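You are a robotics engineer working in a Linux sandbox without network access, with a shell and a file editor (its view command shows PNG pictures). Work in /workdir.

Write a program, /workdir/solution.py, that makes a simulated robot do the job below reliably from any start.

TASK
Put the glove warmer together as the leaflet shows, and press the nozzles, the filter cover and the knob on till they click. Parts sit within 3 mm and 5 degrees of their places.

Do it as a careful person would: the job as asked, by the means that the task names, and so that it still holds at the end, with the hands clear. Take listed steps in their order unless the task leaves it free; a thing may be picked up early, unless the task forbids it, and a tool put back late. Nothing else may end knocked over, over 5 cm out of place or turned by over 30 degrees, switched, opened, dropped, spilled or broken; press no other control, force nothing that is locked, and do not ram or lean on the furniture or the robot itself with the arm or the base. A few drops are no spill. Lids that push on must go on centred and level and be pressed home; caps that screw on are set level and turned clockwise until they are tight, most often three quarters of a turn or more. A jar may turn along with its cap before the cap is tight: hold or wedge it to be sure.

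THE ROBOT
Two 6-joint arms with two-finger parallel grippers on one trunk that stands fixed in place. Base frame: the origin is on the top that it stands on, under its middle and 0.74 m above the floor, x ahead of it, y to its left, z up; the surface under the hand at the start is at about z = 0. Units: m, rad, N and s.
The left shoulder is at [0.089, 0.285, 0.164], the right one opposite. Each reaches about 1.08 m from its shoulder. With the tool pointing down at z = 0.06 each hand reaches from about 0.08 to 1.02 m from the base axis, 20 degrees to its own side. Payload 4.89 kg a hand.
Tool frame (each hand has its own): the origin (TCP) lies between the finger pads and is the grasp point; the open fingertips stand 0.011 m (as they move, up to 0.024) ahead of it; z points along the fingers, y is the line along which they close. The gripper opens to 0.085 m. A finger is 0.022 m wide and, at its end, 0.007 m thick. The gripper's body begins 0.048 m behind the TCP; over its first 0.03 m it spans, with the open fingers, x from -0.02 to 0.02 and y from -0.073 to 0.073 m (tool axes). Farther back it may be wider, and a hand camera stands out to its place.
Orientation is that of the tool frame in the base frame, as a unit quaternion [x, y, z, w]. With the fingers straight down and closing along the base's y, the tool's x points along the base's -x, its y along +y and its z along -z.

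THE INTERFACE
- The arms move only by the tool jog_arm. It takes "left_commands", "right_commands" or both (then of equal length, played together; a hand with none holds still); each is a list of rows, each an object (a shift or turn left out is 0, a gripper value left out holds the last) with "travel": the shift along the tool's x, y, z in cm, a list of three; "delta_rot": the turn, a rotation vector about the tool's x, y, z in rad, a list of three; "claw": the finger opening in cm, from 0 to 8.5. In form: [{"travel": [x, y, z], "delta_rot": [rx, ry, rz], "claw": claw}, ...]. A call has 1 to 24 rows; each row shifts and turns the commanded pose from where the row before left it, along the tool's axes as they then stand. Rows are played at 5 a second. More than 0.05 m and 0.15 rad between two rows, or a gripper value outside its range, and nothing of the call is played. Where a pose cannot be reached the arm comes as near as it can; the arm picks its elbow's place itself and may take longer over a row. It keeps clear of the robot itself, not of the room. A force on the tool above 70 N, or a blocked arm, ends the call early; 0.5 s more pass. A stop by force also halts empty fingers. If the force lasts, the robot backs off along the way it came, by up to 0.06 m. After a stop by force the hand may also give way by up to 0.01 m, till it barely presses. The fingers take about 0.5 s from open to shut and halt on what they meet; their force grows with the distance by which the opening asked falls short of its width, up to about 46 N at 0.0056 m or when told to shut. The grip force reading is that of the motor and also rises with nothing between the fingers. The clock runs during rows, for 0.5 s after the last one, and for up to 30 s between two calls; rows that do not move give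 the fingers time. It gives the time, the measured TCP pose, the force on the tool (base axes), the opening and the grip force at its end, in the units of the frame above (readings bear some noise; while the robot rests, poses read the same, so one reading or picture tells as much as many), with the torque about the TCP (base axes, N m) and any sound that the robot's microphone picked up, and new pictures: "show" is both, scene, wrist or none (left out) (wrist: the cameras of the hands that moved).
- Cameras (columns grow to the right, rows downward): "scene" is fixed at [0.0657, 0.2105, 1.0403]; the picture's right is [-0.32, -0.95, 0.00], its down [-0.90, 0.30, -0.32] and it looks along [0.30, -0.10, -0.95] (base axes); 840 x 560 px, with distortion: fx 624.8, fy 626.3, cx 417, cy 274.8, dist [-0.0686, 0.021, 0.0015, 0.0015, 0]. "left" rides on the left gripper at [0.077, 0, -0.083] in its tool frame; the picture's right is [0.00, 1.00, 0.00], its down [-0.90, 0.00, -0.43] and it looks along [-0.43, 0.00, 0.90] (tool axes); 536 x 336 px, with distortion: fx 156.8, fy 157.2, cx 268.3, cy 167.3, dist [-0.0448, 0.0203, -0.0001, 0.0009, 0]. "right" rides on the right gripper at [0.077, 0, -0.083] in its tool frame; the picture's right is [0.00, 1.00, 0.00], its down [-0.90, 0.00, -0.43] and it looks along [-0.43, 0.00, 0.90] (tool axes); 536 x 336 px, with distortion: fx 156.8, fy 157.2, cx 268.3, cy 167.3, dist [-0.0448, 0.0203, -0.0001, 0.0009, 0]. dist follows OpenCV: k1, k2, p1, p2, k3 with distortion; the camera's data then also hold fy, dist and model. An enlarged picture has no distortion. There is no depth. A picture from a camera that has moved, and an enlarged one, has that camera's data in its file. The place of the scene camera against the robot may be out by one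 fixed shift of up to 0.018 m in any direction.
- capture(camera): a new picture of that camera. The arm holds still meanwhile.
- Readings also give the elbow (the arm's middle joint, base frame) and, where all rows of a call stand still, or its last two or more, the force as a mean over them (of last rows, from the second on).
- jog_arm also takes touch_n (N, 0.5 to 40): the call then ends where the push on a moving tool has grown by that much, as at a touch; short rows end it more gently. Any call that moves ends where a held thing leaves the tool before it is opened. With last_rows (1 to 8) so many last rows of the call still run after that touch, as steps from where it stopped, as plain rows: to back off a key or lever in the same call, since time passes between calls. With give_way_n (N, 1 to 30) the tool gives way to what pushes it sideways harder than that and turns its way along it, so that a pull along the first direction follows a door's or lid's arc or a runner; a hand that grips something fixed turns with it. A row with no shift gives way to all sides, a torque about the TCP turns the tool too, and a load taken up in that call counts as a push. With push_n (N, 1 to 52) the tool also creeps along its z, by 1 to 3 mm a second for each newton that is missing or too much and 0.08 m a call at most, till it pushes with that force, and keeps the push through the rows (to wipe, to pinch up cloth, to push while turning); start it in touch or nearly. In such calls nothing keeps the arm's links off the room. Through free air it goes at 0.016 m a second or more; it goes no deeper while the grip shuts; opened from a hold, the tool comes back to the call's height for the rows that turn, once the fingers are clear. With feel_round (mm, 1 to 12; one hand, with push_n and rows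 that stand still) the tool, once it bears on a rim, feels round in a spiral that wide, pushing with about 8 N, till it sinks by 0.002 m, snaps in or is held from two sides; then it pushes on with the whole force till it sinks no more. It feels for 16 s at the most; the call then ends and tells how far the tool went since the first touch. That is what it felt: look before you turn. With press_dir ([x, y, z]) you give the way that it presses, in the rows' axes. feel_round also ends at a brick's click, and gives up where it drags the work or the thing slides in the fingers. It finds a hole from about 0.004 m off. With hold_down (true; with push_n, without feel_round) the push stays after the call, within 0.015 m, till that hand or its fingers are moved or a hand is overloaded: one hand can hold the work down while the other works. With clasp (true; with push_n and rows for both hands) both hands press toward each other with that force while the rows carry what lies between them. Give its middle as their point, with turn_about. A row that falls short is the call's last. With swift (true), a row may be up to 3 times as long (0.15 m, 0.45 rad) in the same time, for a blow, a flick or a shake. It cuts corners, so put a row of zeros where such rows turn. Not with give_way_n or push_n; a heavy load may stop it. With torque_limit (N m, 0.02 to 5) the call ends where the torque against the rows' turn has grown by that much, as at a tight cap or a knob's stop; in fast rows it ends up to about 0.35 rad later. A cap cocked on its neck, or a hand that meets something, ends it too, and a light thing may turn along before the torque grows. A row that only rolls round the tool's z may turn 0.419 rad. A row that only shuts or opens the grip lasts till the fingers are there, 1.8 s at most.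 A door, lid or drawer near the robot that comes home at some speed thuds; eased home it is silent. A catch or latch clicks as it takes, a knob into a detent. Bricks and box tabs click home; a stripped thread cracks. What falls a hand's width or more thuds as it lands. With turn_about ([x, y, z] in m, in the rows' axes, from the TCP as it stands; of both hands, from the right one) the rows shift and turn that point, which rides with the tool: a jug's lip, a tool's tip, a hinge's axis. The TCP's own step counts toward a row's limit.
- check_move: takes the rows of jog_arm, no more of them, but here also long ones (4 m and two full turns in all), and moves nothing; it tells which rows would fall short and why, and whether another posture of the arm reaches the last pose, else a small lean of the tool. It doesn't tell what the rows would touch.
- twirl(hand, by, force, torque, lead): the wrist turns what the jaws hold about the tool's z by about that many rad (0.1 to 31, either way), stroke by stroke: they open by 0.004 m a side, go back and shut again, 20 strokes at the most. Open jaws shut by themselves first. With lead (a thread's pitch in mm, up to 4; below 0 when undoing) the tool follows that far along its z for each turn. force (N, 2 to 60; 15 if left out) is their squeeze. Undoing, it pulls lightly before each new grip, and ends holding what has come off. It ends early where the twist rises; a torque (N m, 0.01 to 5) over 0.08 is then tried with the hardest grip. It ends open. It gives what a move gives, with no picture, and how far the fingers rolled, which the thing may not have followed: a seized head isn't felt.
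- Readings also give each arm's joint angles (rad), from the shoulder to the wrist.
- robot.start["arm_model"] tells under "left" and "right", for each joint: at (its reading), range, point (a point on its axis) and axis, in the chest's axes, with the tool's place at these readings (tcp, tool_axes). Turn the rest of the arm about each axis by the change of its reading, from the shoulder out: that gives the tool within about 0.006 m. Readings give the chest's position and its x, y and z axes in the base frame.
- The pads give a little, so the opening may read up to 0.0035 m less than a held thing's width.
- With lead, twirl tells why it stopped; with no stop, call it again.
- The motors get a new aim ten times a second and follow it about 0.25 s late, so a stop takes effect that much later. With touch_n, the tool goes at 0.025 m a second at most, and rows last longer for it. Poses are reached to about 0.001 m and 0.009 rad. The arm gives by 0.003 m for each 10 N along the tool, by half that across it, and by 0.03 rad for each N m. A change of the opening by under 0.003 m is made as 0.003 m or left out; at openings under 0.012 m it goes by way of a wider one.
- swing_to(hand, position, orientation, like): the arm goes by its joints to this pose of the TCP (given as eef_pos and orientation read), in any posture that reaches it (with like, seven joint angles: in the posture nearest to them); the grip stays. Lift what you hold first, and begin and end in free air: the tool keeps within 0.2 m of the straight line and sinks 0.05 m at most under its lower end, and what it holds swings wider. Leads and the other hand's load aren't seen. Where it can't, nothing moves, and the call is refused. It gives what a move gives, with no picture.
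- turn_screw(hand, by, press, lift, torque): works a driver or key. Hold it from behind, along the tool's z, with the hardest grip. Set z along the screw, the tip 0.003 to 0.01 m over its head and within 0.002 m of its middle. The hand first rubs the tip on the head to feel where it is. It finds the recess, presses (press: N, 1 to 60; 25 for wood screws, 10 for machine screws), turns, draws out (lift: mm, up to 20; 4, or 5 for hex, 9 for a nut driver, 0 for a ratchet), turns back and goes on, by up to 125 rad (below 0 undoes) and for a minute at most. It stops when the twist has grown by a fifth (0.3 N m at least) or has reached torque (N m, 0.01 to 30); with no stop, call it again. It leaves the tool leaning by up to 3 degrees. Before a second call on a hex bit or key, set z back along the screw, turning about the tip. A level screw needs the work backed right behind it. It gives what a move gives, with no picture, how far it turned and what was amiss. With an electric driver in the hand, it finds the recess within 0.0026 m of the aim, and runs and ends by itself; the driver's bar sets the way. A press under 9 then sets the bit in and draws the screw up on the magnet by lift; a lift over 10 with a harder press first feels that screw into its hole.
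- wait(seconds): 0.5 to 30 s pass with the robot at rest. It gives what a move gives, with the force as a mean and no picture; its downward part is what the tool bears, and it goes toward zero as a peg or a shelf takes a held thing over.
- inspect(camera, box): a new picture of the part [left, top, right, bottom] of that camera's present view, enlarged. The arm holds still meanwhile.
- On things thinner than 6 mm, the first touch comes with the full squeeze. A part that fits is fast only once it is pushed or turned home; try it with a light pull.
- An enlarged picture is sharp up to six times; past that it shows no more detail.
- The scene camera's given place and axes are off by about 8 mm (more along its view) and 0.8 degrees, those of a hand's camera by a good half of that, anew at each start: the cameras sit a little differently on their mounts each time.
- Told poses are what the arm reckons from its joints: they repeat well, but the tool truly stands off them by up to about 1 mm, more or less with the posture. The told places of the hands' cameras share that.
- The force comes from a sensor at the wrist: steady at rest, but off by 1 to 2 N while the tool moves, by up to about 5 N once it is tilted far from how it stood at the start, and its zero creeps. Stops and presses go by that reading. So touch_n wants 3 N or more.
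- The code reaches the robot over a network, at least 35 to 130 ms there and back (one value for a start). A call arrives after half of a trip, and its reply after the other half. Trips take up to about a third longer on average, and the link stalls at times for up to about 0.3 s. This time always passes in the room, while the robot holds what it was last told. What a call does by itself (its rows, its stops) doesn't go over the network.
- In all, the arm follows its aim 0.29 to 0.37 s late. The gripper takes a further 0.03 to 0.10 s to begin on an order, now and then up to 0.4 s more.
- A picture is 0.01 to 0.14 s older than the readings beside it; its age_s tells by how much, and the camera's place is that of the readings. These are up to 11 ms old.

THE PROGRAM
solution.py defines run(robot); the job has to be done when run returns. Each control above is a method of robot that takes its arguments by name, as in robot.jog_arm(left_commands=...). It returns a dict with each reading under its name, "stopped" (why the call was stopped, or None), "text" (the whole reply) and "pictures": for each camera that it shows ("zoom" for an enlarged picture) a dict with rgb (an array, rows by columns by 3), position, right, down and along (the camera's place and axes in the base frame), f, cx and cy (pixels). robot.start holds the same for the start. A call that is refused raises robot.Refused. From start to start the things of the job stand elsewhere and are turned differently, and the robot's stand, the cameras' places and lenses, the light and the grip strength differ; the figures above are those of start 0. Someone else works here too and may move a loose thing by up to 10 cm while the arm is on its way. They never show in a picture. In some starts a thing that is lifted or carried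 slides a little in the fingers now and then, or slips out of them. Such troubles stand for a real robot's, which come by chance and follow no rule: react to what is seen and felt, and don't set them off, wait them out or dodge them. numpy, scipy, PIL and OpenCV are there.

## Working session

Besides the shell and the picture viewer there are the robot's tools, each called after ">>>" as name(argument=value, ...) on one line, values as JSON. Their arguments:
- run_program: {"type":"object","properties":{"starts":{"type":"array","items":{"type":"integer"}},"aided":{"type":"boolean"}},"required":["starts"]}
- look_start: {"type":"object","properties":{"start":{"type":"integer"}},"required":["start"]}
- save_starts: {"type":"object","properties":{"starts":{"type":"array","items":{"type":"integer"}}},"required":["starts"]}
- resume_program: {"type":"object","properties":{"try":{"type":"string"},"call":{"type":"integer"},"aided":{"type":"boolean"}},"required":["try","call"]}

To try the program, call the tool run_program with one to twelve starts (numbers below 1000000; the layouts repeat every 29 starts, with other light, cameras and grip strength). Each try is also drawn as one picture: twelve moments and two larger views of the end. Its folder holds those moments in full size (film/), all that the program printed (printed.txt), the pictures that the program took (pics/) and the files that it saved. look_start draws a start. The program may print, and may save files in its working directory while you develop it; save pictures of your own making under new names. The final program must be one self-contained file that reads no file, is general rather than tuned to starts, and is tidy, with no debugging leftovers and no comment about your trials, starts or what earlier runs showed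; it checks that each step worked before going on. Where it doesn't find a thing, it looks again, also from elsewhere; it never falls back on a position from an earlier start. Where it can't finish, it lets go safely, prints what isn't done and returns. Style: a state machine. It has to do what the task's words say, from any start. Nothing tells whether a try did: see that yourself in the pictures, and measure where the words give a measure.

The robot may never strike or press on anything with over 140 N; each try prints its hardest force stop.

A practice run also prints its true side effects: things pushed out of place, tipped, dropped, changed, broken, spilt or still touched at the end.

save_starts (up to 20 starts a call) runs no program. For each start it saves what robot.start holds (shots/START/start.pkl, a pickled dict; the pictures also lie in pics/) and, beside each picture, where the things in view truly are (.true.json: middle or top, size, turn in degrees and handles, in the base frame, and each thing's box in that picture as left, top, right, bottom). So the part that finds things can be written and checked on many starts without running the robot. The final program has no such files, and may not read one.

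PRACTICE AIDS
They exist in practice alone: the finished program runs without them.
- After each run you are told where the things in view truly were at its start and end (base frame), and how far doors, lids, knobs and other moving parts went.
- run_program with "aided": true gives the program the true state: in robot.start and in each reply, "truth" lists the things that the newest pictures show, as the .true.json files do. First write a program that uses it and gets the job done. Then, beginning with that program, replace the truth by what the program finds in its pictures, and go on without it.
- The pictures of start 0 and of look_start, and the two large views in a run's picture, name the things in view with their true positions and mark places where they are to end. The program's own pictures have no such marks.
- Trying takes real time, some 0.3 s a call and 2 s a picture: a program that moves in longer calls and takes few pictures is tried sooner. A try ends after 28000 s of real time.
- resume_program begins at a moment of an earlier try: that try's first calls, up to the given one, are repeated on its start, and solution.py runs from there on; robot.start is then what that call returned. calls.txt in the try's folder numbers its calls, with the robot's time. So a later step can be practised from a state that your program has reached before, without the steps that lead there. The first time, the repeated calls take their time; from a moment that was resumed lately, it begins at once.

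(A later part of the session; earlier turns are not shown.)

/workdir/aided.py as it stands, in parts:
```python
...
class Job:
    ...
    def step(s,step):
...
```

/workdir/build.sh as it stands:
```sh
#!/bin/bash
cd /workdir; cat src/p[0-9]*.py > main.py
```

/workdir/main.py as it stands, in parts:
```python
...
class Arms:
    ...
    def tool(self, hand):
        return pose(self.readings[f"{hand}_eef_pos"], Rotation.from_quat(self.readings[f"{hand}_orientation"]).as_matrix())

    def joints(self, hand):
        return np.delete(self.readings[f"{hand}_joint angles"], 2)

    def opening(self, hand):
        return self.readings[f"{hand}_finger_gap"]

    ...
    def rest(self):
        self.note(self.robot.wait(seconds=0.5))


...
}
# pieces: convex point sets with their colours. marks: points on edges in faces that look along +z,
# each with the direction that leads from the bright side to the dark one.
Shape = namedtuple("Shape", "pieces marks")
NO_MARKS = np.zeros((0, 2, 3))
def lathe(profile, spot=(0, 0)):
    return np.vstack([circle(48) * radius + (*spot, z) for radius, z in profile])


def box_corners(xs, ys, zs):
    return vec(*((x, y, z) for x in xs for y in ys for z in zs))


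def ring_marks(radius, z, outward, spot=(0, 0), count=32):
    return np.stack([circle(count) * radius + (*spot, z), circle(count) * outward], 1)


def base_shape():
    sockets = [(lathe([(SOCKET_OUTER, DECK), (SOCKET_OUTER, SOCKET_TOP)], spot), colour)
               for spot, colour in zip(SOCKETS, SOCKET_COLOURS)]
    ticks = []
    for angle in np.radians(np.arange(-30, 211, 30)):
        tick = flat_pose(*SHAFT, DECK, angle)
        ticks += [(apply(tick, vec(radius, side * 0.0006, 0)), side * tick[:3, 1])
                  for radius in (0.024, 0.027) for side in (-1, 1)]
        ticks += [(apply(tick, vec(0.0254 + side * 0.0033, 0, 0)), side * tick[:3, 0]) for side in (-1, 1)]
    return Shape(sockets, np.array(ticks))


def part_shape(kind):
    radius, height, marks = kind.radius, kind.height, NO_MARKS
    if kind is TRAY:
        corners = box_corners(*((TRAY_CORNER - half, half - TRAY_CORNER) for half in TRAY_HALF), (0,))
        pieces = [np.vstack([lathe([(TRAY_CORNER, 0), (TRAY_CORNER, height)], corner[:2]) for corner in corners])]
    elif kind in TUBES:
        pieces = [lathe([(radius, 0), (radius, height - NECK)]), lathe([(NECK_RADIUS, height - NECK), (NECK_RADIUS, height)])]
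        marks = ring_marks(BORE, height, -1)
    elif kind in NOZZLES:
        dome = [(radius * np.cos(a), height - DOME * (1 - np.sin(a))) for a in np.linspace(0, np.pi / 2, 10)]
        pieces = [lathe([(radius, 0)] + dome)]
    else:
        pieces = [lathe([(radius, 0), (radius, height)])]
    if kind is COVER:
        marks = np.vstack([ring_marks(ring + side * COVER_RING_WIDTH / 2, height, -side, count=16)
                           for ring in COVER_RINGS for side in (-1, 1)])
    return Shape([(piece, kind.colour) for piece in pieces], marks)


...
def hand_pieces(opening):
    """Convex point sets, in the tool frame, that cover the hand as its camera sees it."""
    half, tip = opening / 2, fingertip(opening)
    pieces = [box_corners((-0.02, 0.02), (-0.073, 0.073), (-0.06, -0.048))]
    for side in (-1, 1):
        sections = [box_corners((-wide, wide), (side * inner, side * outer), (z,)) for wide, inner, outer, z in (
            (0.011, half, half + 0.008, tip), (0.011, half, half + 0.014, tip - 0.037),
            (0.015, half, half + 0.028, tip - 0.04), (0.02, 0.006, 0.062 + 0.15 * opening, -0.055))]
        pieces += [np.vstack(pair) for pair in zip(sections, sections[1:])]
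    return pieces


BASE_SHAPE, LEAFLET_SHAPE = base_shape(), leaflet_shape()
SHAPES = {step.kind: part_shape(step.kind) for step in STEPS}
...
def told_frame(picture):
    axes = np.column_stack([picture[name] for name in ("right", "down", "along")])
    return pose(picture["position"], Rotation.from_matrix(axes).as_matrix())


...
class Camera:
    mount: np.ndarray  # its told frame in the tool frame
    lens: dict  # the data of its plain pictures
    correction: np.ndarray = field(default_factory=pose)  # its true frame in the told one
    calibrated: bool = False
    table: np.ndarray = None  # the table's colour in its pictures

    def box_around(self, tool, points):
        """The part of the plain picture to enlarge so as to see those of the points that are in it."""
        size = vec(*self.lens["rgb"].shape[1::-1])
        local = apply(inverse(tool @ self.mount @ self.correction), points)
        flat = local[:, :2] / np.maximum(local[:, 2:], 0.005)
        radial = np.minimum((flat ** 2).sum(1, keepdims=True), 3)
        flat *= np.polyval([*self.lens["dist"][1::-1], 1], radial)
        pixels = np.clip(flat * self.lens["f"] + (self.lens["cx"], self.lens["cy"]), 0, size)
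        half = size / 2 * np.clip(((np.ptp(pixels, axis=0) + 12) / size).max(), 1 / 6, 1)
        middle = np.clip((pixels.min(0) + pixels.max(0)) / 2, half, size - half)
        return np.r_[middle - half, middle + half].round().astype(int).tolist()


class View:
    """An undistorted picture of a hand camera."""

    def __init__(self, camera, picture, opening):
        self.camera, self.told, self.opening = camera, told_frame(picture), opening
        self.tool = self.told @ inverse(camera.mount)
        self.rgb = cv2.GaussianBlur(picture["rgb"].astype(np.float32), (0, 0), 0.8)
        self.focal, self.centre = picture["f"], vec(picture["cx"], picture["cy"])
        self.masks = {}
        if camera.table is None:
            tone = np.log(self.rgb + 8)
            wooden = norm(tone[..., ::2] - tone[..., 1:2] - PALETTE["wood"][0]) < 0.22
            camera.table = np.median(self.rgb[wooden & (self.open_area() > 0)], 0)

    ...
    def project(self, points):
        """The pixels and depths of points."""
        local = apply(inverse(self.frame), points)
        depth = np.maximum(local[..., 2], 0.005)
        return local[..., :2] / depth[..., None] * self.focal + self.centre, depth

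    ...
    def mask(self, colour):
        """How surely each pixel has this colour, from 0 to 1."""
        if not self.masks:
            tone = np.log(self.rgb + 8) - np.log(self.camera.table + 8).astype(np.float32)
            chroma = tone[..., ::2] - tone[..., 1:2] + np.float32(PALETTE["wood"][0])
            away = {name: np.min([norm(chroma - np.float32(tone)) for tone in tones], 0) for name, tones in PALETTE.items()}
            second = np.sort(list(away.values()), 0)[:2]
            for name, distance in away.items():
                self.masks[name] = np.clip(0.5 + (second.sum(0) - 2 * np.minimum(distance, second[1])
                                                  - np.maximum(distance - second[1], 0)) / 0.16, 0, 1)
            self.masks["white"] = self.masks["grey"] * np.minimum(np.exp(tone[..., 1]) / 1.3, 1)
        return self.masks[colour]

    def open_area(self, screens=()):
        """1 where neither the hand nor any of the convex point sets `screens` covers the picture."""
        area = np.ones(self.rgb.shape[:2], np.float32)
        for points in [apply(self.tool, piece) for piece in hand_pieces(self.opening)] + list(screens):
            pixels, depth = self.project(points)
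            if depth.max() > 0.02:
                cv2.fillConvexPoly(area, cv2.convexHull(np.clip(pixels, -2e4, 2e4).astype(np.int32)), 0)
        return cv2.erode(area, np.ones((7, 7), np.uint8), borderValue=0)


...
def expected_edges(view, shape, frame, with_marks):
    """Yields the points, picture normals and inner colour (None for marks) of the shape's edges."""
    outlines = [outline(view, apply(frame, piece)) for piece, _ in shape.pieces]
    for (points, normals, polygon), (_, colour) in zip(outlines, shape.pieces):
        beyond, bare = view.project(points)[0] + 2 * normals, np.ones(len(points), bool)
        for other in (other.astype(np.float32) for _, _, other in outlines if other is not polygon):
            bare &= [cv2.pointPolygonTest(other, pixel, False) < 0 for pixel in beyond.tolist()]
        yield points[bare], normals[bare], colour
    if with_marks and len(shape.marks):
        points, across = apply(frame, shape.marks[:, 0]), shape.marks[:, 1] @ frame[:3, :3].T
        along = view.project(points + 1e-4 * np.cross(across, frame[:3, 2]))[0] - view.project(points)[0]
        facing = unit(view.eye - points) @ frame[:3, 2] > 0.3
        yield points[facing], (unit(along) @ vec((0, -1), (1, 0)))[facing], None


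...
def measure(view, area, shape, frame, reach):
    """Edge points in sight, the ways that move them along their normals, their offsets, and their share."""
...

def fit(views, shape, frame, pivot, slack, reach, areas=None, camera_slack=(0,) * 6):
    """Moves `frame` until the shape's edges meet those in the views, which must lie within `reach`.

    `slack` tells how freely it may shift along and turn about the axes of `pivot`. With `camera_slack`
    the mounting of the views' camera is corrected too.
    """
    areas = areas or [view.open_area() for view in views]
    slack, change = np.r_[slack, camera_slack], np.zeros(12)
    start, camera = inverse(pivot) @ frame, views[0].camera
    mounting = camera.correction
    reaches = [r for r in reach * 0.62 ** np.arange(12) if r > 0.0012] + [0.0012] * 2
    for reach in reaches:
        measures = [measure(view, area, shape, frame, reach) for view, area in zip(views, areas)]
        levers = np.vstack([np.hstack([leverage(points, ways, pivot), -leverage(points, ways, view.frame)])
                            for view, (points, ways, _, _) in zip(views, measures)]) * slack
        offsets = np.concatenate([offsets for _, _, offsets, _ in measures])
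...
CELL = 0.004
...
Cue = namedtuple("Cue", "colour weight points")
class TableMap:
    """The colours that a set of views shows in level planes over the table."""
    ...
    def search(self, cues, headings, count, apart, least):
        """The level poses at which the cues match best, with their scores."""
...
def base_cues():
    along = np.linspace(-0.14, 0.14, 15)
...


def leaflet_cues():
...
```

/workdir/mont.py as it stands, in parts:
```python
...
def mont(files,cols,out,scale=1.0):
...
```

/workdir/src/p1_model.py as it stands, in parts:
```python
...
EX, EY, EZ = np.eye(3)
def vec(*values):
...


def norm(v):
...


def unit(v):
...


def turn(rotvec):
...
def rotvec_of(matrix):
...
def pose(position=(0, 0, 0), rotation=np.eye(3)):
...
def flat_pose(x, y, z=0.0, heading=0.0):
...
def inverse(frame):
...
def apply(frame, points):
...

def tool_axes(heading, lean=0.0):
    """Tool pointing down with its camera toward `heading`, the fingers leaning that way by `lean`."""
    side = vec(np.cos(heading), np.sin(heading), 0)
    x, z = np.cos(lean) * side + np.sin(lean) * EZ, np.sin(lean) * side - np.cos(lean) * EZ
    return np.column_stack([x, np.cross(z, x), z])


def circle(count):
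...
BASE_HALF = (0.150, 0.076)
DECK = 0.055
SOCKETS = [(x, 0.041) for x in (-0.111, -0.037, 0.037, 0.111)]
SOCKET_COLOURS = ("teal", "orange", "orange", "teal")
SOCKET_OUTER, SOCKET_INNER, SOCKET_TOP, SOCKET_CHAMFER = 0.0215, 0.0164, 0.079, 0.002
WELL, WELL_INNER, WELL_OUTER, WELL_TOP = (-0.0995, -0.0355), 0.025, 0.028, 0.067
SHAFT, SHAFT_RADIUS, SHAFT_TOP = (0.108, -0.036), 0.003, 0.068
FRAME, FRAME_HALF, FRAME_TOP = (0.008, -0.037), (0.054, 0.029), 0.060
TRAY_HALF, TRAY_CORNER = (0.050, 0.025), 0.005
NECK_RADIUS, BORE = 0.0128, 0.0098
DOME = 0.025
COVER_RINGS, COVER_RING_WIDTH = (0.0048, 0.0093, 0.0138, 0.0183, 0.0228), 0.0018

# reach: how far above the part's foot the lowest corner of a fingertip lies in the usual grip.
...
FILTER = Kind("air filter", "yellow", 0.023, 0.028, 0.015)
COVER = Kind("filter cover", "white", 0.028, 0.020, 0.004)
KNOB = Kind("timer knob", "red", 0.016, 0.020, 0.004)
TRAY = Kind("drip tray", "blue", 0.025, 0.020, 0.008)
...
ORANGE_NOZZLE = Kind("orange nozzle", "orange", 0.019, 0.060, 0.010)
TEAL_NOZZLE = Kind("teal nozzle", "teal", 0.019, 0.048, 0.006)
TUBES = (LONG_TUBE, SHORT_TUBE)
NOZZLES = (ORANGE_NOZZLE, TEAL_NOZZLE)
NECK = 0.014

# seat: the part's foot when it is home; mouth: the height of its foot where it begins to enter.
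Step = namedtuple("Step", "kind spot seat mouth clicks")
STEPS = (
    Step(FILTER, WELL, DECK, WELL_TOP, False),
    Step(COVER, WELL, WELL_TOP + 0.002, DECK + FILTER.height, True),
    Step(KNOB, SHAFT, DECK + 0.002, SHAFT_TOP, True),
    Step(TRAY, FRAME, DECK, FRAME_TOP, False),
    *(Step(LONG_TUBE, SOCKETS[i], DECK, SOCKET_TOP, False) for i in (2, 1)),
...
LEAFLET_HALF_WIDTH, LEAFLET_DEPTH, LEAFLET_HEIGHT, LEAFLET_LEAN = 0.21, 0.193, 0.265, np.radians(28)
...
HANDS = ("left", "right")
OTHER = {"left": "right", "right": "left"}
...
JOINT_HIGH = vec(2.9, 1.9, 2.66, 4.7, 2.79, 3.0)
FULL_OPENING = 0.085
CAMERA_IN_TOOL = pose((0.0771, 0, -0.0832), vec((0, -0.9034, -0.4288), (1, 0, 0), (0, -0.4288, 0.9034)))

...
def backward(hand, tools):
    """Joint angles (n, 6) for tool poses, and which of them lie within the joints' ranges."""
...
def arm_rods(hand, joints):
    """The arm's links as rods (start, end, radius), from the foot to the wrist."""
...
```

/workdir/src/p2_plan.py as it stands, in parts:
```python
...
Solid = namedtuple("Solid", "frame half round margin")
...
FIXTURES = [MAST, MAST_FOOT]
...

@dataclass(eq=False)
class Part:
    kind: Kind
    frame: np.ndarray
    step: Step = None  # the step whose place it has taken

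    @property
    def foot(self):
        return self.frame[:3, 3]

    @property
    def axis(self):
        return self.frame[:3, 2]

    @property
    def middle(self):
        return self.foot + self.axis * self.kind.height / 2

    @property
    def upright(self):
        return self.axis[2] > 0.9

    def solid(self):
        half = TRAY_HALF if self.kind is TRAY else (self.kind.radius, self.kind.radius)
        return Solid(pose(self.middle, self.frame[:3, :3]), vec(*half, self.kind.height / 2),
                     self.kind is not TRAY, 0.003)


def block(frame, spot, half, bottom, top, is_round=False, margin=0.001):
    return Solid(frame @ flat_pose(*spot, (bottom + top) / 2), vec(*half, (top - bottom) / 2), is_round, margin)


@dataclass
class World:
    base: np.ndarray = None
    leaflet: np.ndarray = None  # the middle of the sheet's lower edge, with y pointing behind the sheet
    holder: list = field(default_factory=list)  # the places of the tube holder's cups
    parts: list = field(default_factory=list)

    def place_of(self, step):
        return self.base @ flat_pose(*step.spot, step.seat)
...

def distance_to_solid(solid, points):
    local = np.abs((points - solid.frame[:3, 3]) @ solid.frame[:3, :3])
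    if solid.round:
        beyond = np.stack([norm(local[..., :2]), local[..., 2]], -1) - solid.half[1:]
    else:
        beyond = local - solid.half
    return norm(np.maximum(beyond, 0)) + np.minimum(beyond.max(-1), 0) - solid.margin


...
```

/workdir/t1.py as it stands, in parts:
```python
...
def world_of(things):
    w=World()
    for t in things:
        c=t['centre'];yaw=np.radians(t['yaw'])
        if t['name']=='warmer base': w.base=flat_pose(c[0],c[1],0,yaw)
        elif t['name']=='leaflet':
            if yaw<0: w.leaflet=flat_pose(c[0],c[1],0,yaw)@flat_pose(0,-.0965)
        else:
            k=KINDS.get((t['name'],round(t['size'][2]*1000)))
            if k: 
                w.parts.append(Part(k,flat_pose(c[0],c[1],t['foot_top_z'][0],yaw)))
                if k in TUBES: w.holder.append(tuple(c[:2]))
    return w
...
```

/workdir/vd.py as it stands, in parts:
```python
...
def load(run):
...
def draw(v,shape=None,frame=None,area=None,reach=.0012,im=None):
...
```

View /workdir/w/a.png

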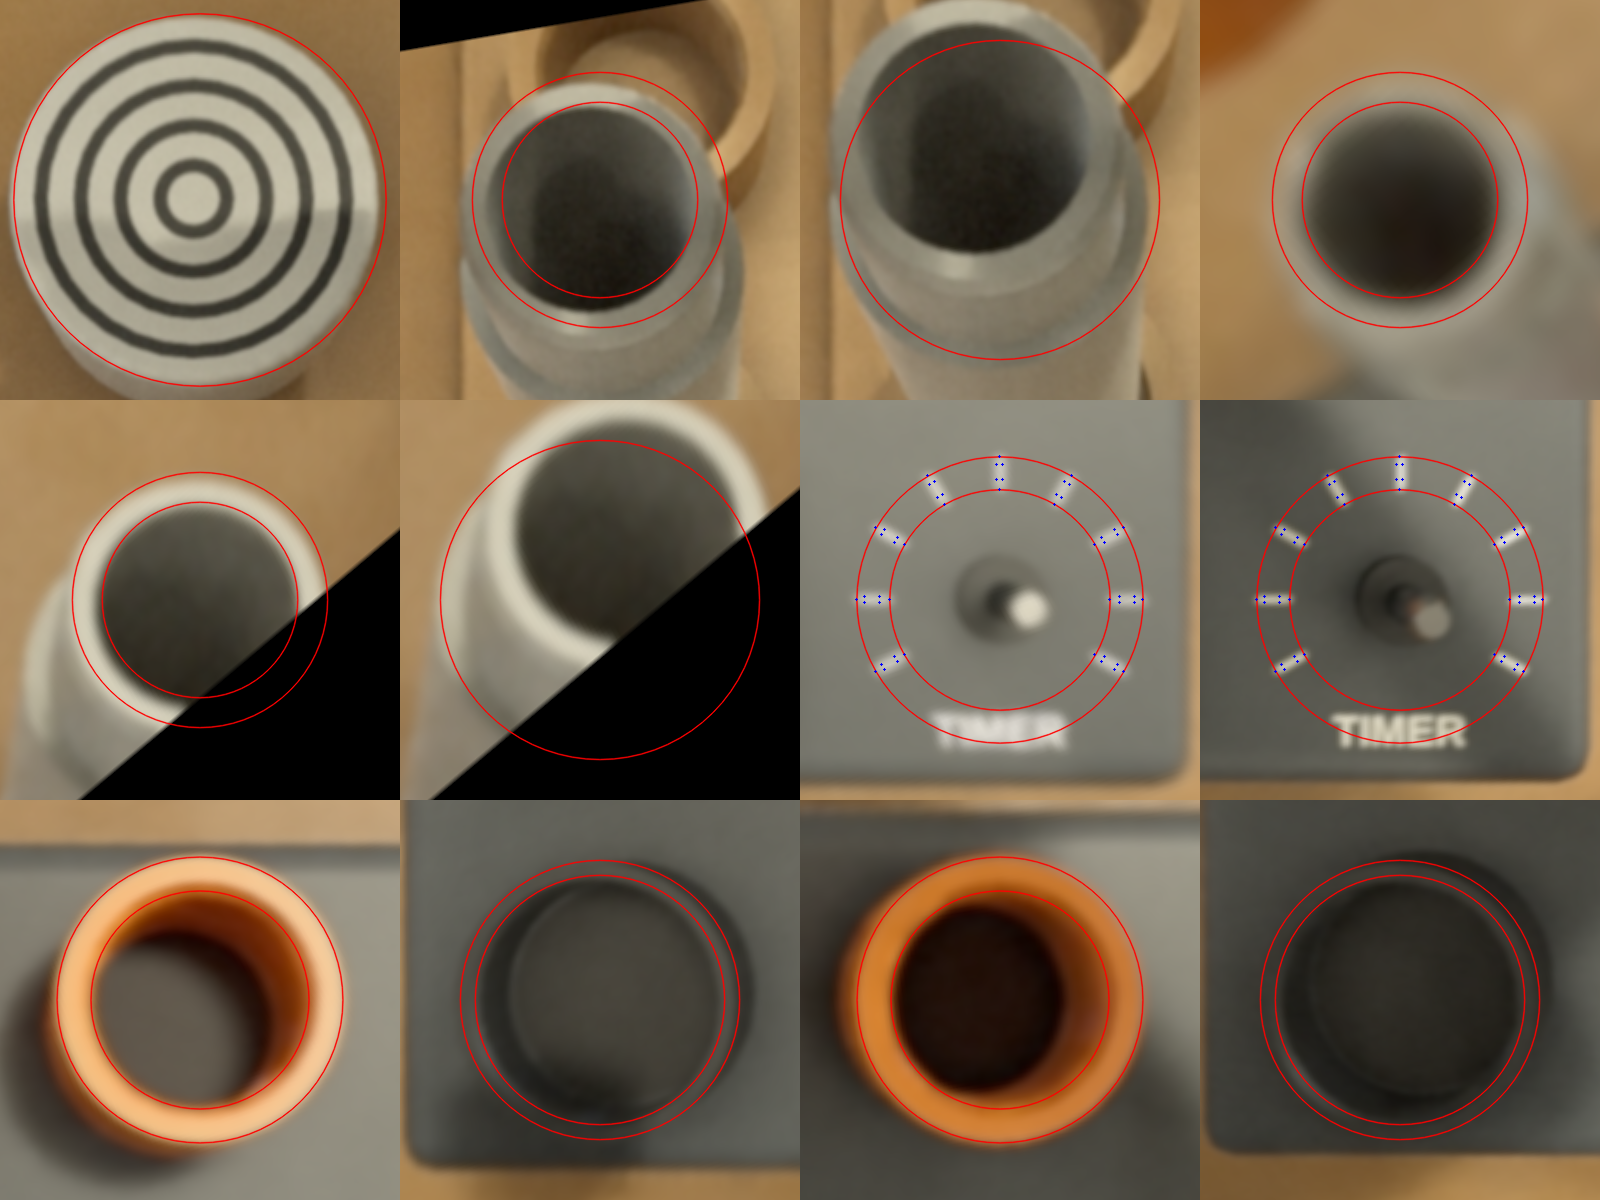

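```bash
cd /workdir; python - <<'E'
import re
def sub(path,a,b,cnt=1):
    s=open(path).read(); assert a in s,(path,a); open(path,'w').write(s.replace(a,b,cnt))
p='src/p1_model.py'
sub(p,'''NECK_RADIUS, BORE = 0.0128, 0.0098
DOME = 0.025
COVER_RINGS, COVER_RING_WIDTH = (0.0048, 0.0093, 0.0138, 0.0183, 0.0228), 0.0018
''','''NECK, NECK_RADIUS, BORE, COLLAR, COLLAR_RADIUS = 0.014, 0.0126, 0.010, 0.004, 0.016
COVER_RINGS, COVER_RING_WIDTH = (0.005, 0.011, 0.017, 0.023), 0.0024
CUP_FLOOR, CUP_TOP, CUP_RADIUS = 0.006, 0.022, 0.023  # the tube holder
''')
sub(p,'NOZZLES = (ORANGE_NOZZLE, TEAL_NOZZLE)\nNECK = 0.014\n','''NOZZLES = (ORANGE_NOZZLE, TEAL_NOZZLE)
# The upper ends of the round parts, as (radius, depth under the top).
DOME = ((0.019, 0.020), (0.0132, 0.0054), (0.007, 0.0013), (0.001, 0))
CROWNS = {FILTER: ((0.0228, 0),), COVER: ((0.028, 0.0013), (0.0274, 0)), KNOB: ((0.0158, 0.0016), (0.0151, 0)),
          ORANGE_NOZZLE: DOME, TEAL_NOZZLE: DOME}
''')
sub(p,'''def tool_axes(''','''def swing_between(a, b):
    """The smallest rotation that takes the direction a to the direction b."""
    axis = np.cross(a, b)
    return turn(unit(axis) * np.arctan2(norm(axis), a @ b))


def tool_axes(''')
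sub(p,'FULL_OPENING = 0.085\n','FULL_OPENING, PAD_HALF_WIDTH = 0.085, 0.011\n')
p='src/p2_plan.py'
s=open(p).read()
i=s.index('@dataclass\nclass World'); j=s.index('def distance_to_solid')
s=s[:i]+'''@dataclass
class World:
    base: np.ndarray = None
    leaflet: np.ndarray = None  # the middle of the sheet's lower edge, with y pointing behind the sheet
    cups: list = field(default_factory=list)  # the places of the tube holder's cups
    parts: list = field(default_factory=list)

    def place_of(self, step):
        return self.base @ flat_pose(*step.spot, step.seat)

    def part_at(self, step):
        return next((part for part in self.parts if part.step is step), None)

    def missing(self):
        """The kinds of the parts whose whereabouts aren't known, once for each part."""
        kinds = [step.kind for step in STEPS]
        for part in self.parts:
            kinds.remove(part.kind)
        return kinds

    def move_base(self, base):
        """Puts the base, and the parts that sit on it, in a new place."""
        for part in self.parts:
            if part.step:
                part.frame = base @ inverse(self.base) @ part.frame
        self.base = base

    def part_solids(self, without=()):
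        return [part.solid() for part in self.parts if part not in without]

    def socket_solids(self):
        return [block(self.base, spot, (SOCKET_OUTER,) * 2, DECK, SOCKET_TOP, True) for spot in SOCKETS]

    def leaflet_solid(self):
        sheet = self.leaflet @ pose(rotation=turn(-LEAFLET_LEAN * EX))
        return block(sheet, (0, 0.08), (LEAFLET_HALF_WIDTH, 0.08), 0, LEAFLET_HEIGHT / np.cos(LEAFLET_LEAN), margin=0.006)

    def solids(self, without=()):
        found = FIXTURES + self.part_solids(without)
        found += [block(flat_pose(*cup), (0, 0), (0.036, 0.036), 0, CUP_FLOOR) for cup in self.cups]
        found += [block(flat_pose(*cup), (0, 0), (CUP_RADIUS,) * 2, 0, CUP_TOP, True) for cup in self.cups]
        if self.base is not None:
            found += [block(self.base, (0, 0), BASE_HALF, 0, DECK), block(self.base, FRAME, FRAME_HALF, DECK, FRAME_TOP),
                      block(self.base, WELL, (WELL_OUTER,) * 2, DECK, WELL_TOP, True),
                      block(self.base, SHAFT, (SHAFT_RADIUS,) * 2, DECK, SHAFT_TOP, True), *self.socket_solids()]
        if self.leaflet is not None:
            found.append(self.leaflet_solid())
        return found


def arm_solids(hand, joints):
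    """Cylinders that cover an arm up to its wrist."""
    return [Solid(pose((start[0] + end[0]) / 2, swing_between(EZ, unit(end[0] - start[0]))),
                  vec(radius, radius, norm(end[0] - start[0]) / 2 + radius / 2), True, 0.012)
            for start, end, radius in arm_rods(hand, joints)[1]]


'''+s[j:]
s=s.replace("    step: Step = None  # the step whose place it has taken\n","    step: Step = None  # the step whose place it has taken\n    clicked: bool = False\n")
open(p,'w').write(s)

p='src/p4_vision.py'
sub(p,'''# pieces: convex point sets with their colours. marks: points on edges in faces that look along +z,
# each with the direction that leads from the bright side to the dark one.
Shape = namedtuple("Shape", "pieces marks")''','''# pieces: convex point sets with their colours. marks: points on edges in faces that look along +z,
# each with the direction that leads from the bright side to the dark one. Below `sunk` it is hidden.
Shape = namedtuple("Shape", "pieces marks sunk", defaults=(-1,))''')
sub(p,'''    sockets = [(lathe([(SOCKET_OUTER, DECK), (SOCKET_OUTER, SOCKET_TOP)], spot), colour)
''','''    sockets = [(lathe([(SOCKET_OUTER, DECK), (SOCKET_OUTER, SOCKET_TOP)], spot), f"glossy {colour}")
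''')
sub(p,'side * 0.0006','side * 0.0008')
s=open(p).read()
i=s.index('    elif kind in TUBES:'); j=s.index('    if kind is COVER:')
s=s[:i]+'''    elif kind in TUBES:
        pieces = [lathe([(r, low), (r, high)]) for r, low, high in (
            (radius, 0, height - NECK), (COLLAR_RADIUS, height - NECK - COLLAR, height - NECK),
            (NECK_RADIUS, height - NECK, height))]
        marks = ring_marks(BORE, height, -1, count=48)
    else:
        pieces = [lathe([(CROWNS[kind][0][0], 0)] + [(r, height - depth) for r, depth in CROWNS[kind]])]
'''+s[j:]
s=s.replace('''    def __init__(self, camera, picture, opening):
        self.camera, self.told, self.opening = camera, told_frame(picture), opening
''','''    def __init__(self, camera, picture, opening, arms=()):
        self.camera, self.told, self.opening, self.arms = camera, told_frame(picture), opening, list(arms)
''')
s=s.replace('''tone[..., 1]) / 1.3, 1)
''','''tone[..., 1]) / 1.3, 1)
            for name in SOCKET_COLOURS:  # a highlight washes the colour out, but not to the deck's grey
                self.masks[f"glossy {name}"] = np.maximum(self.masks[name], 0.6 * (1 - self.masks["grey"]))
''')
s=s.replace('''        """1 where neither the hand nor any of the convex point sets `screens` covers the picture."""''','''        """1 where neither the hand nor any of the solids `screens` covers the picture."""''')
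s=s.replace('''hand_pieces(self.opening)] + list(screens):''','''hand_pieces(self.opening)] + [*map(hull_of, screens)]:''')
s=s.replace('''def ring_marks(''','''def hull_of(solid):
    x, y, z = solid.half + solid.margin
    return apply(solid.frame, lathe([(x, -z), (x, z)]) if solid.round else box_corners((-x, x), (-y, y), (-z, z)))


def ring_marks(''')
s=s.replace('''        beyond, bare = view.project(points)[0] + 2 * normals, np.ones(len(points), bool)
''','''        beyond, bare = view.project(points)[0] + 2 * normals, apply(inverse(frame), points)[:, 2] > shape.sunk
''')
s=s.replace('''    pieces = [box_corners((-0.02, 0.02), (-0.073, 0.073), (-0.06, -0.048))]''','''    pieces = [box_corners((-0.02, 0.02), (-0.073, 0.073), (-0.06, -0.048)),
              box_corners((-0.02, 0.03), (-0.073, 0.073), (-0.09, -0.06))]''')
s=s.replace("    calibrated: bool = False\n","")
s=s.replace('''def fit(views, shape, frame, pivot, slack, reach, areas=None, camera_slack''','''def fit(views, areas, shape, frame, pivot, slack, reach, camera_slack''').replace('''    areas = areas or [view.open_area() for view in views]
''','')
s+='''

def part_cues(part):
    """Cuts through a part that rests at the origin, and a ring round the highest one."""
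    solid, steps = part.solid(), np.arange(-24, 25) * CELL
    low, high = (extreme(hull_of(solid._replace(margin=0))[:, 2]) for extreme in (min, max))
    cues = []
    for share in (0.3, 0.6, 0.85):
        points = box_corners(steps, steps, (low + share * (high - low),))
        away = distance_to_solid(solid, points) + solid.margin
        cues.append(Cue(part.kind.colour, 1 / 3, points[away < -0.002]))
    return cues + [Cue(part.kind.colour, -0.6, points[np.abs(away - 0.012) < 0.003])]
'''
open(p,'w').write(s)
E
cat > src/p5_eyes.py <<'E'


# ---------------------------------------------------------------------------------------------
# Finding things
# ---------------------------------------------------------------------------------------------
CAMERA_SLACK = (0.005,) * 3 + (0.01,) * 3


def convincing(result):
    return result.support > 0.45 and result.sight > 0.2


def surroundings(part, frame, margin):
    return hull_of(Part(part.kind, frame).solid()._replace(margin=margin))


class Eyes:
    """Takes pictures with the hand cameras and keeps the world in step with them."""

    def __init__(self, arms, world):
        self.arms, self.world = arms, world
        pictures = arms.readings["pictures"]
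        self.cameras = {hand: Camera(inverse(arms.tool(hand)) @ told_frame(pictures[hand]), pictures[hand])
                        for hand in HANDS}

    def look(self, hand, points=None):
        """A view that shows the points, or all that the camera sees."""
        self.arms.rest()
        camera = self.cameras[hand]
        box = [0, 0, *camera.lens["rgb"].shape[1::-1]] if points is None else camera.box_around(self.arms.tool(hand), points)
        picture = self.arms.robot.inspect(camera=hand, box=box)["pictures"]["zoom"]
        return View(camera, picture, self.arms.opening(hand),
                    [solid for arm in HANDS for solid in arm_solids(arm, self.arms.joints(arm))])

    def fit_base(self, views, base, spot, slack, reach, camera_slack=(0,) * 6):
        shift, twist = slack
        areas = [view.open_area(self.world.part_solids() + view.arms) for view in views]
        return fit(views, areas, BASE_SHAPE, base, base @ flat_pose(*spot), (shift, shift, 0, 0, 0, twist), reach, camera_slack)

    def fit_part(self, views, part, pivot, slack, reach, sunk=-1):
        def in_front(view, solid):
            nearer = part.middle + 0.002 * unit(view.eye - part.middle)
            return distance_to_solid(solid, nearer) < distance_to_solid(solid, part.middle)

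        solids = self.world.solids([part])
        areas = [view.open_area([solid for solid in solids + view.arms if in_front(view, solid)]) for view in views]
        return fit(views, areas, SHAPES[part.kind]._replace(sunk=sunk), part.frame, pivot, slack, reach)

    def fit_resting(self, views, part, reach):
        """Fits a part that can only shift and turn on what it rests on."""
        sunk = part.step.mouth - part.step.seat if part.step else CUP_TOP if part.kind in TUBES and part.upright else -1
        twist = 0 if part.upright and part.kind is not TRAY else 0.15
        return self.fit_part(views, part, pose(part.middle), (reach, reach, 0, 0, 0, twist), reach, sunk)

    def fit_held(self, view, part, grip_point, reach):
        """Fits a part that can only slide and tilt between the pads."""
        pivot = pose(grip_point, view.tool[:3, :3])
        return self.fit_part([view], part, pivot, (reach / 2, 0.0005, reach / 2, 0.003, 10 * reach, 0.005), reach)

    def locate(self, hand, part, reach=0.008):
        """Looks closely at a resting part; returns how far it is from where it was, or None if it isn't there."""
        result = self.fit_resting([self.look(hand, surroundings(part, part.frame, reach))], part, reach)
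        if not convincing(result):
            return None
        was, part.frame = part.middle, result.frame
        return norm(part.middle - was)

    def find_base(self, views, camera_slack=(0,) * 6):
        table = TableMap(views, [view.open_area(view.arms) for view in views])
        for frame, _ in table.search(base_cues(), np.radians(np.arange(0, 360, 4)), 1, 0.05, 0.5):
            result = self.fit_base(views, frame, (0, 0), (0.01, 0.05), 0.012, camera_slack)
            if convincing(result):
                return result.frame
        return None

    def find_leaflet(self, views):
        areas = [view.open_area(view.arms) for view in views]
        for frame, _ in TableMap(views, areas).search(leaflet_cues(), np.radians(np.arange(-130, -49, 2)), 1, 0.05, 0.35):
            return fit(views, areas, LEAFLET_SHAPE, frame, frame, (0.01, 0.01, 0, 0, 0, 0.03), 0.012).frame
        return None

    def find_parts(self, views):
        """Adds the missing parts to the world, as far as the views show them."""
        world, candidates = self.world, []
        known = FIXTURES + world.part_solids() + world.socket_solids() + [world.leaflet_solid()]
        table = TableMap(views, [view.open_area(known + view.arms) for view in views])
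        for kind in set(world.missing()):
            attitude = pose((0, 0, CUP_FLOOR if kind in TUBES else 0))
            headings = np.radians(np.arange(0, 180, 10)) if kind is TRAY else [0]
            for frame, _ in table.search(part_cues(Part(kind, attitude)), headings, 5, 0.03, 0.2):
                part = Part(kind, frame @ attitude)
                result = self.fit_resting(views, part, 0.01)
                if convincing(result):
                    candidates.append((result.support, Part(kind, result.frame)))
        for _, part in sorted(candidates, key=lambda candidate: -candidate[0]):
            has_room = all(distance_to_solid(solid, part.middle) > 0.003 for solid in world.solids())
            if has_room and part.kind in world.missing():
                world.parts.append(part)
                if part.kind in TUBES and part.upright:
                    world.cups.append(part.foot[:2])
E
./build.sh; sed -i 's/w.holder/w.cups/' t1.py
cat > an12.py <<'E'
from vd import *
import main
class FA:
    readings={}
for r in ('014_start8','014_start27'):
    S,c=load(r); V=[s['view'] for s in S if s['tag'] in('over','wide')]
    q=lambda h,T: backward(h,T)[0][0]
    for s in S: s['view'].arms=arm_solids(s['hand'],q(s['hand'],s['tool']))+arm_solids(OTHER[s['hand']],q(OTHER[s['hand']],pose((.7,.42,.42) if s['hand']=='right' else (.45,-.5,.35),tool_axes(np.pi))))
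    w=world_of([t for s in S for t in s['truth']]); W=World(); e=Eyes.__new__(Eyes); e.world=W
    def err(f,g): d=inverse(g)@f; return (d[:3,3]*1000).round(1),np.degrees(rotvec_of(d[:3,:3])).round(2)
    t=time.time(); W.base=e.find_base(V,CAMERA_SLACK); W.leaflet=e.find_leaflet(V); print(err(W.base,w.base),err(W.leaflet,w.leaflet),time.time()-t)
    of=e.fit_resting
    def fr(views,part,reach):
        f=of(views,part,reach); d=min(norm(p.foot-f.frame[:3,3]) for p in w.parts if p.kind is part.kind); print('  ',part.kind.name,part.foot.round(3),round(d*1000,1),np.round(f[1:],2)); return f
    e.fit_resting=fr
    e.find_parts(V); print(W.missing(),time.time()-t)
    print([round(1000*min(norm(p.foot-o.foot) for p in w.parts if p.kind is o.kind),1) for o in W.parts])
mont([draw(v,area=v.open_area(FIXTURES+W.part_solids()+W.socket_solids()+[W.leaflet_solid()]+v.arms)) for v in V],3,'w/a.png',1)
E
python an12.py
```

```text
(array([ 0.2, -0.2,  0. ]), array([ 0.  ,  0.  , -0.53])) (array([1.3, 1.4, 0. ]), array([0.  , 0.  , 0.43])) 3.654813289642334
   timer knob [ 0.528 -0.152  0.   ] 1.3 [0.92 1.  ]
   teal nozzle [ 0.152 -0.168  0.   ] 0.7 [0.88 1.  ]
   teal nozzle [ 0.308 -0.088  0.   ] 0.9 [0.86 1.  ]
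   short tube [0.372 0.38  0.006] 65.0 [0.27 1.  ]
   short tube [0.308 0.376 0.006] 0.8 [0.7 1. ]
   short tube [0.24  0.372 0.006] 0.5 [0.7 1. ]
   short tube [0.44  0.388 0.006] 131.5 [0.28 1.  ]
   short tube [0.412 0.464 0.006] 136.8 [0.25 1.  ]
   orange nozzle [ 0.164 -0.056  0.   ] 1.1 [0.92 1.  ]
   orange nozzle [ 0.32 -0.16  0.  ] 0.6 [0.89 1.  ]
   orange nozzle [ 0.176 -0.084  0.   ] 32.2 [0.04 1.  ]
   orange nozzle [ 0.136 -0.044  0.   ] 17.8 [0.09 1.  ]
   orange nozzle [ 0.176 -0.028  0.   ] 34.4 [0.07 1.  ]
   filter cover [0.424 0.496 0.   ] 1.5 [0.52 1.  ]
   filter cover [0.376 0.408 0.   ] 103.1 [0.14 1.  ]
   filter cover [0.452 0.408 0.   ] 86.1 [0.09 1.  ]
   filter cover [0.3   0.396 0.   ] 160.0 [0.12 1.  ]
   filter cover [0.228 0.388 0.   ] 228.0 [0.12 1.  ]
   air filter [0.272 0.516 0.   ] 2.7 [0.76 1.  ]
   air filter [0.26  0.544 0.   ] 2.7 [0.77 1.  ]
   air filter [0.284 0.488 0.   ] 21.7 [0.16 1.  ]
   air filter [0.292 0.54  0.   ] 22.9 [0.02 1.  ]
   drip tray [ 0.428 -0.076  0.   ] 4.3 [0.56 1.  ]
   drip tray [ 0.428 -0.044  0.   ] 40.5 [0.13 1.  ]
   drip tray [ 0.428 -0.108  0.   ] 35.9 [0.18 1.  ]
   drip tray [ 0.456 -0.096  0.   ] 36.5 [0.21 1.  ]
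   drip tray [ 0.456 -0.056  0.   ] 36.3 [0.29 1.  ]
   long tube [0.436 0.388 0.006] 1.7 [0.71 1.  ]
   long tube [0.372 0.38  0.006] 1.5 [0.65 1.  ]
   long tube [0.404 0.448 0.006] 59.4 [0.33 1.  ]
   long tube [0.308 0.372 0.006] 62.8 [0.21 1.  ]
   long tube [0.448 0.416 0.006] 13.2 [0.2 1. ]
[] 6.942292213439941
[np.float64(1.3), np.float64(1.1), np.float64(0.6), np.float64(0.7), np.float64(0.9), np.float64(2.7), np.float64(1.7), np.float64(0.8), np.float64(0.5), np.float64(1.5), np.float64(4.3), np.float64(1.5)]
(array([ 1.2, -0.2,  0. ]), array([ 0.  ,  0.  , -0.23])) (array([1.8, 1.7, 0. ]), array([ 0.  ,  0.  , -0.16])) 3.3748414516448975
   timer knob [ 0.448 -0.2    0.   ] 1.7 [0.94 1.  ]
   teal nozzle [0.4   0.044 0.   ] 2.5 [0.95 1.  ]
   teal nozzle [ 0.136 -0.036  0.   ] 1.8 [0.99 1.  ]
   short tube [0.3   0.376 0.006] 68.9 [0.32 1.  ]
   short tube [0.376 0.464 0.006] 168.5 [0.45 1.  ]
   short tube [0.364 0.388 0.006] 129.2 [0.36 1.  ]
   short tube [0.236 0.368 0.006] 1.4 [0.72 1.  ]
   short tube [0.172 0.352 0.006] 1.3 [0.75 1.  ]
   orange nozzle [ 0.24  -0.064  0.   ] 1.2 [0.87 1.  ]
   orange nozzle [ 0.324 -0.148  0.   ] 1.5 [0.87 1.  ]
   orange nozzle [ 0.228 -0.092  0.   ] 7.7 [0.44 1.  ]
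   filter cover [0.384 0.496 0.   ] 4.2 [0.38 1.  ]
   filter cover [0.368 0.416 0.   ] 75.0 [0.14 1.  ]
   filter cover [0.292 0.396 0.   ] 132.2 [0.1 1. ]
   filter cover [0.152 0.36  0.   ] 262.3 [0.1 1. ]
   filter cover [0.38  0.464 0.   ] 22.9 [0.14 1.  ]
   air filter [0.188 0.48  0.   ] 2.6 [0.74 1.  ]
   air filter [0.176 0.508 0.   ] 25.0 [0.28 1.  ]
   drip tray [ 0.408 -0.048  0.   ] 2.1 [0.55 1.  ]
   drip tray [ 0.412 -0.08   0.   ] 27.8 [0.24 1.  ]
   drip tray [ 0.396 -0.02   0.   ] 33.7 [0.2 1. ]
   drip tray [ 0.428 -0.024  0.   ] 35.2 [0.27 1.  ]
   drip tray [ 0.436 -0.06   0.   ] 35.1 [0.25 1.  ]
   long tube [0.3   0.376 0.006] 1.4 [0.74 1.  ]
   long tube [0.364 0.388 0.006] 1.5 [0.73 1.  ]
   long tube [0.376 0.444 0.006] 43.1 [0.33 1.  ]
   long tube [0.296 0.408 0.006] 15.6 [0.21 1.  ]
   long tube [0.24  0.36  0.006] 65.4 [0.18 1.  ]
[Kind(name='filter cover', colour='white', radius=0.028, height=0.02, reach=0.004)] 6.586442232131958
[np.float64(1.8), np.float64(2.5), np.float64(1.7), np.float64(1.5), np.float64(1.2), np.float64(1.3), np.float64(1.4), np.float64(2.6), np.float64(1.5), np.float64(1.4), np.float64(2.1)]
```

View /workdir/w/a.png

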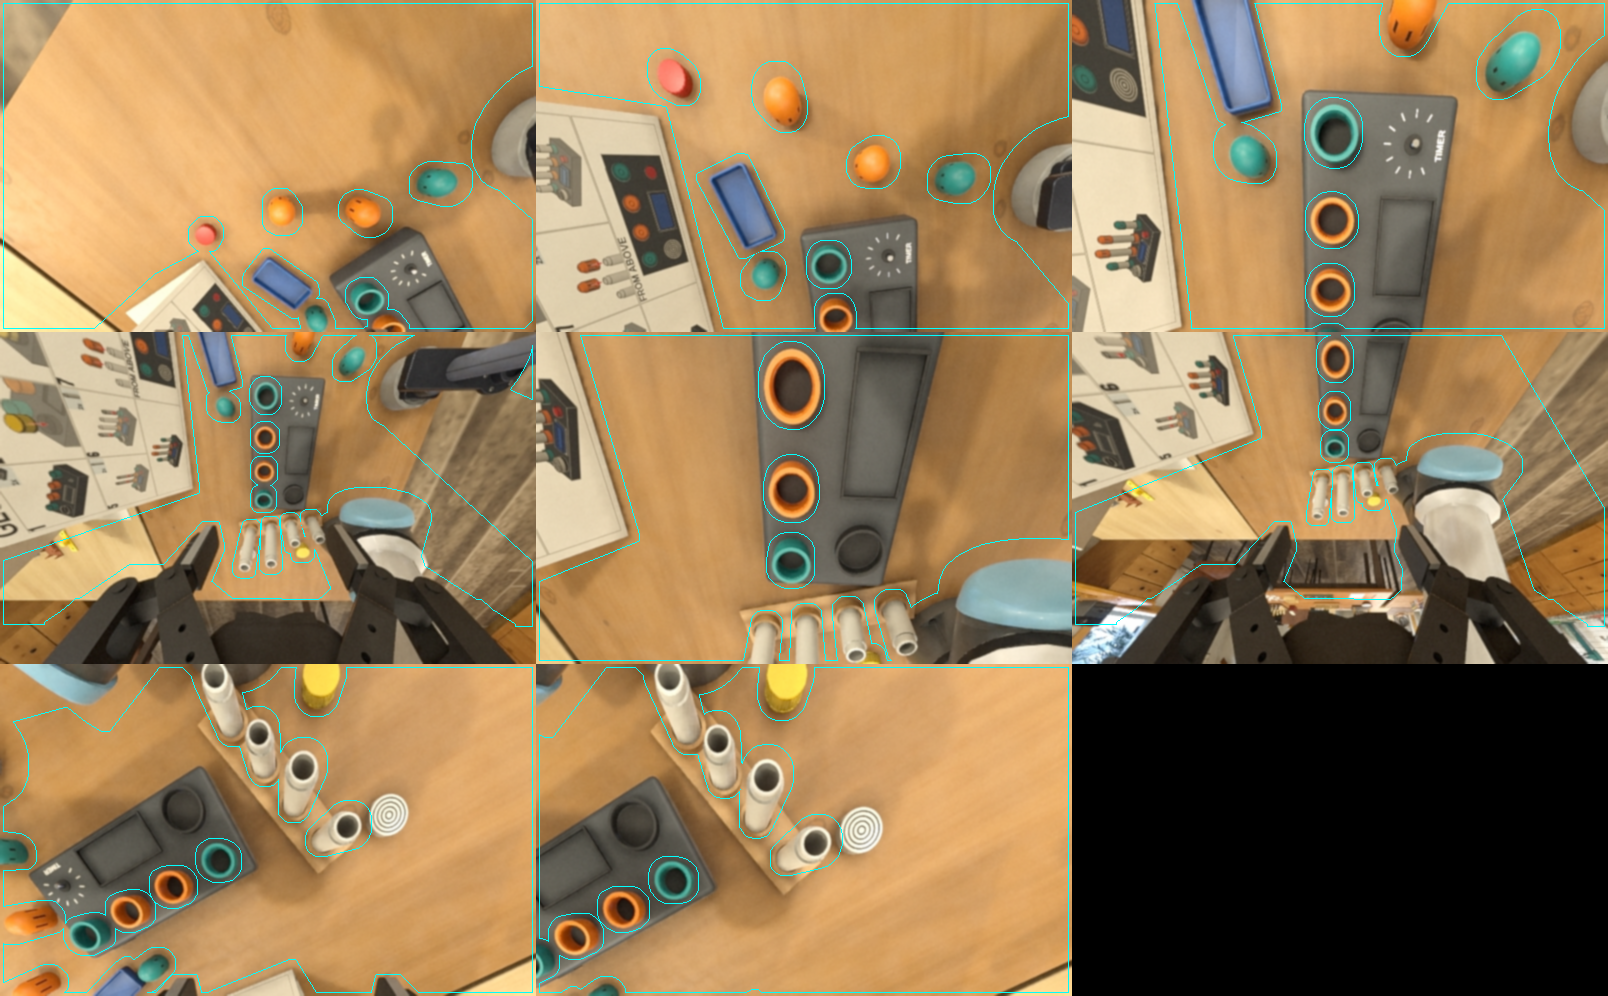

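```bash
cd /workdir; python - <<'E'
p='src/p5_eyes.py'; s=open(p).read()
i=s.index('    def find_parts')
s=s[:i]+'''    def find_parts(self, views):
        """Adds the missing parts to the world as far as the views show them, the tall ones first."""
        world = self.world
        known = FIXTURES + world.part_solids() + world.socket_solids() + [world.leaflet_solid()]
        table = TableMap(views, [view.open_area(known + view.arms) for view in views])
        for kind in sorted(set(world.missing()), key=lambda kind: (-kind.height, kind.name)):
            attitude = pose((0, 0, CUP_FLOOR if kind in TUBES else 0))
            headings = np.radians(np.arange(0, 180, 10)) if kind is TRAY else [0]
            places = table.search(part_cues(Part(kind, attitude)), headings, 6, 0.03, 0.2)
            parts = [Part(kind, frame @ attitude) for frame, _ in places]
            results = [self.fit_resting(views, part, 0.01) for part in parts if world.has_room(part)]
            for result in sorted(filter(convincing, results), key=lambda result: -result.support):
                part = Part(kind, result.frame)
                if kind in world.missing() and world.has_room(part):
                    world.add(part)
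'''
open(p,'w').write(s)
p='src/p2_plan.py'; s=open(p).read()
s=s.replace('''    def move_base(self''','''    def has_room(self, part):
        return all(distance_to_solid(solid, part.middle) > 0.002 for solid in self.solids())

    def add(self, part):
        self.parts.append(part)
        if part.kind in TUBES and part.upright:
            self.cups.append(part.foot[:2])

    def move_base(self''')
open(p,'w').write(s)
s=open('an12.py').read()
s=s[:s.index('mont([')]+'''    for k in (TRAY,COVER,FILTER):
        p=[p for p in W.parts if p.kind is k][0]
        for v in sorted(V,key=lambda v:norm(v.project(p.middle)[0]-(268,166)))[:2]:
            u=np.clip(v.project(p.middle)[0].astype(int),(60,60),(476,272)); im=cv2.resize(np.ascontiguousarray(v.rgb[u[1]-60:u[1]+60,u[0]-60:u[0]+60,::-1].astype('u1')),None,fx=2.5,fy=2.5,interpolation=cv2.INTER_CUBIC)
            P,_,o,_=measure(v,v.open_area(),SHAPES[k],p.frame,.003)
            for q,x in zip(v.project(P)[0],o): cv2.circle(im,tuple((((q-u+60)+.5)*2.5*16-8).astype(int)),16,(0,0,255) if np.isnan(x) else (0,255,0) if abs(x)<.001 else (255,0,255) if x>0 else (255,255,0),-1,cv2.LINE_AA,4)
            ims.append(im)
mont(ims,6,'w/a.png',1)
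'''
s=s.replace("for r in ('014","ims=[]\nfor r in ('014").replace("print('  ',part","(f.support>.35) and print('  ',part")
open('an12.py','w').write(s)
E
./build.sh; python an12.py
```

```text
(array([ 0.2, -0.2,  0. ]), array([ 0.  ,  0.  , -0.53])) (array([1.3, 1.4, 0. ]), array([0.  , 0.  , 0.43])) 3.656038284301758
   long tube [0.436 0.388 0.006] 1.7 [0.71 1.  ]
   long tube [0.372 0.38  0.006] 1.5 [0.65 1.  ]
   short tube [0.308 0.376 0.006] 0.8 [0.7 1. ]
   short tube [0.24  0.372 0.006] 0.5 [0.7 1. ]
   short tube [0.412 0.464 0.006] 140.9 [0.39 1.  ]
   orange nozzle [ 0.164 -0.056  0.   ] 1.1 [0.92 1.  ]
   orange nozzle [ 0.32 -0.16  0.  ] 0.6 [0.89 1.  ]
   teal nozzle [ 0.152 -0.168  0.   ] 0.7 [0.88 1.  ]
   teal nozzle [ 0.308 -0.088  0.   ] 0.9 [0.86 1.  ]
   air filter [0.272 0.516 0.   ] 2.7 [0.86 1.  ]
   air filter [0.26  0.544 0.   ] 2.7 [0.87 1.  ]
   drip tray [ 0.428 -0.076  0.   ] 4.3 [0.56 1.  ]
   filter cover [0.424 0.496 0.   ] 1.5 [0.93 1.  ]
   timer knob [ 0.528 -0.152  0.   ] 1.3 [0.92 1.  ]
[] 6.980726718902588
[np.float64(1.7), np.float64(1.5), np.float64(0.8), np.float64(0.5), np.float64(1.1), np.float64(0.6), np.float64(0.7), np.float64(0.9), np.float64(2.7), np.float64(4.3), np.float64(1.5), np.float64(1.3)]
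(array([ 1.2, -0.2,  0. ]), array([ 0.  ,  0.  , -0.23])) (array([1.8, 1.7, 0. ]), array([ 0.  ,  0.  , -0.16])) 3.3964948654174805
   long tube [0.3   0.376 0.006] 1.4 [0.74 1.  ]
   long tube [0.364 0.388 0.006] 1.5 [0.73 1.  ]
   short tube [0.376 0.464 0.006] 174.7 [0.47 0.99]
   short tube [0.236 0.368 0.006] 1.4 [0.72 1.  ]
   short tube [0.172 0.352 0.006] 1.3 [0.75 1.  ]
   short tube [0.388 0.492 0.006] 173.8 [0.52 0.98]
   orange nozzle [ 0.24  -0.064  0.   ] 1.2 [0.87 1.  ]
   orange nozzle [ 0.324 -0.148  0.   ] 1.5 [0.87 1.  ]
   orange nozzle [ 0.228 -0.092  0.   ] 7.7 [0.44 1.  ]
   teal nozzle [0.4   0.044 0.   ] 2.5 [0.95 1.  ]
   teal nozzle [ 0.136 -0.036  0.   ] 1.8 [0.99 1.  ]
   air filter [0.188 0.48  0.   ] 2.6 [0.9  0.67]
   drip tray [ 0.408 -0.048  0.   ] 2.1 [0.55 1.  ]
   filter cover [0.384 0.496 0.   ] 2.2 [0.96 0.92]
   timer knob [ 0.448 -0.2    0.   ] 1.7 [0.94 1.  ]
[] 6.57451057434082
[np.float64(1.4), np.float64(1.5), np.float64(1.3), np.float64(1.4), np.float64(1.5), np.float64(1.2), np.float64(1.8), np.float64(2.5), np.float64(2.6), np.float64(2.1), np.float64(2.2), np.float64(1.7)]
```

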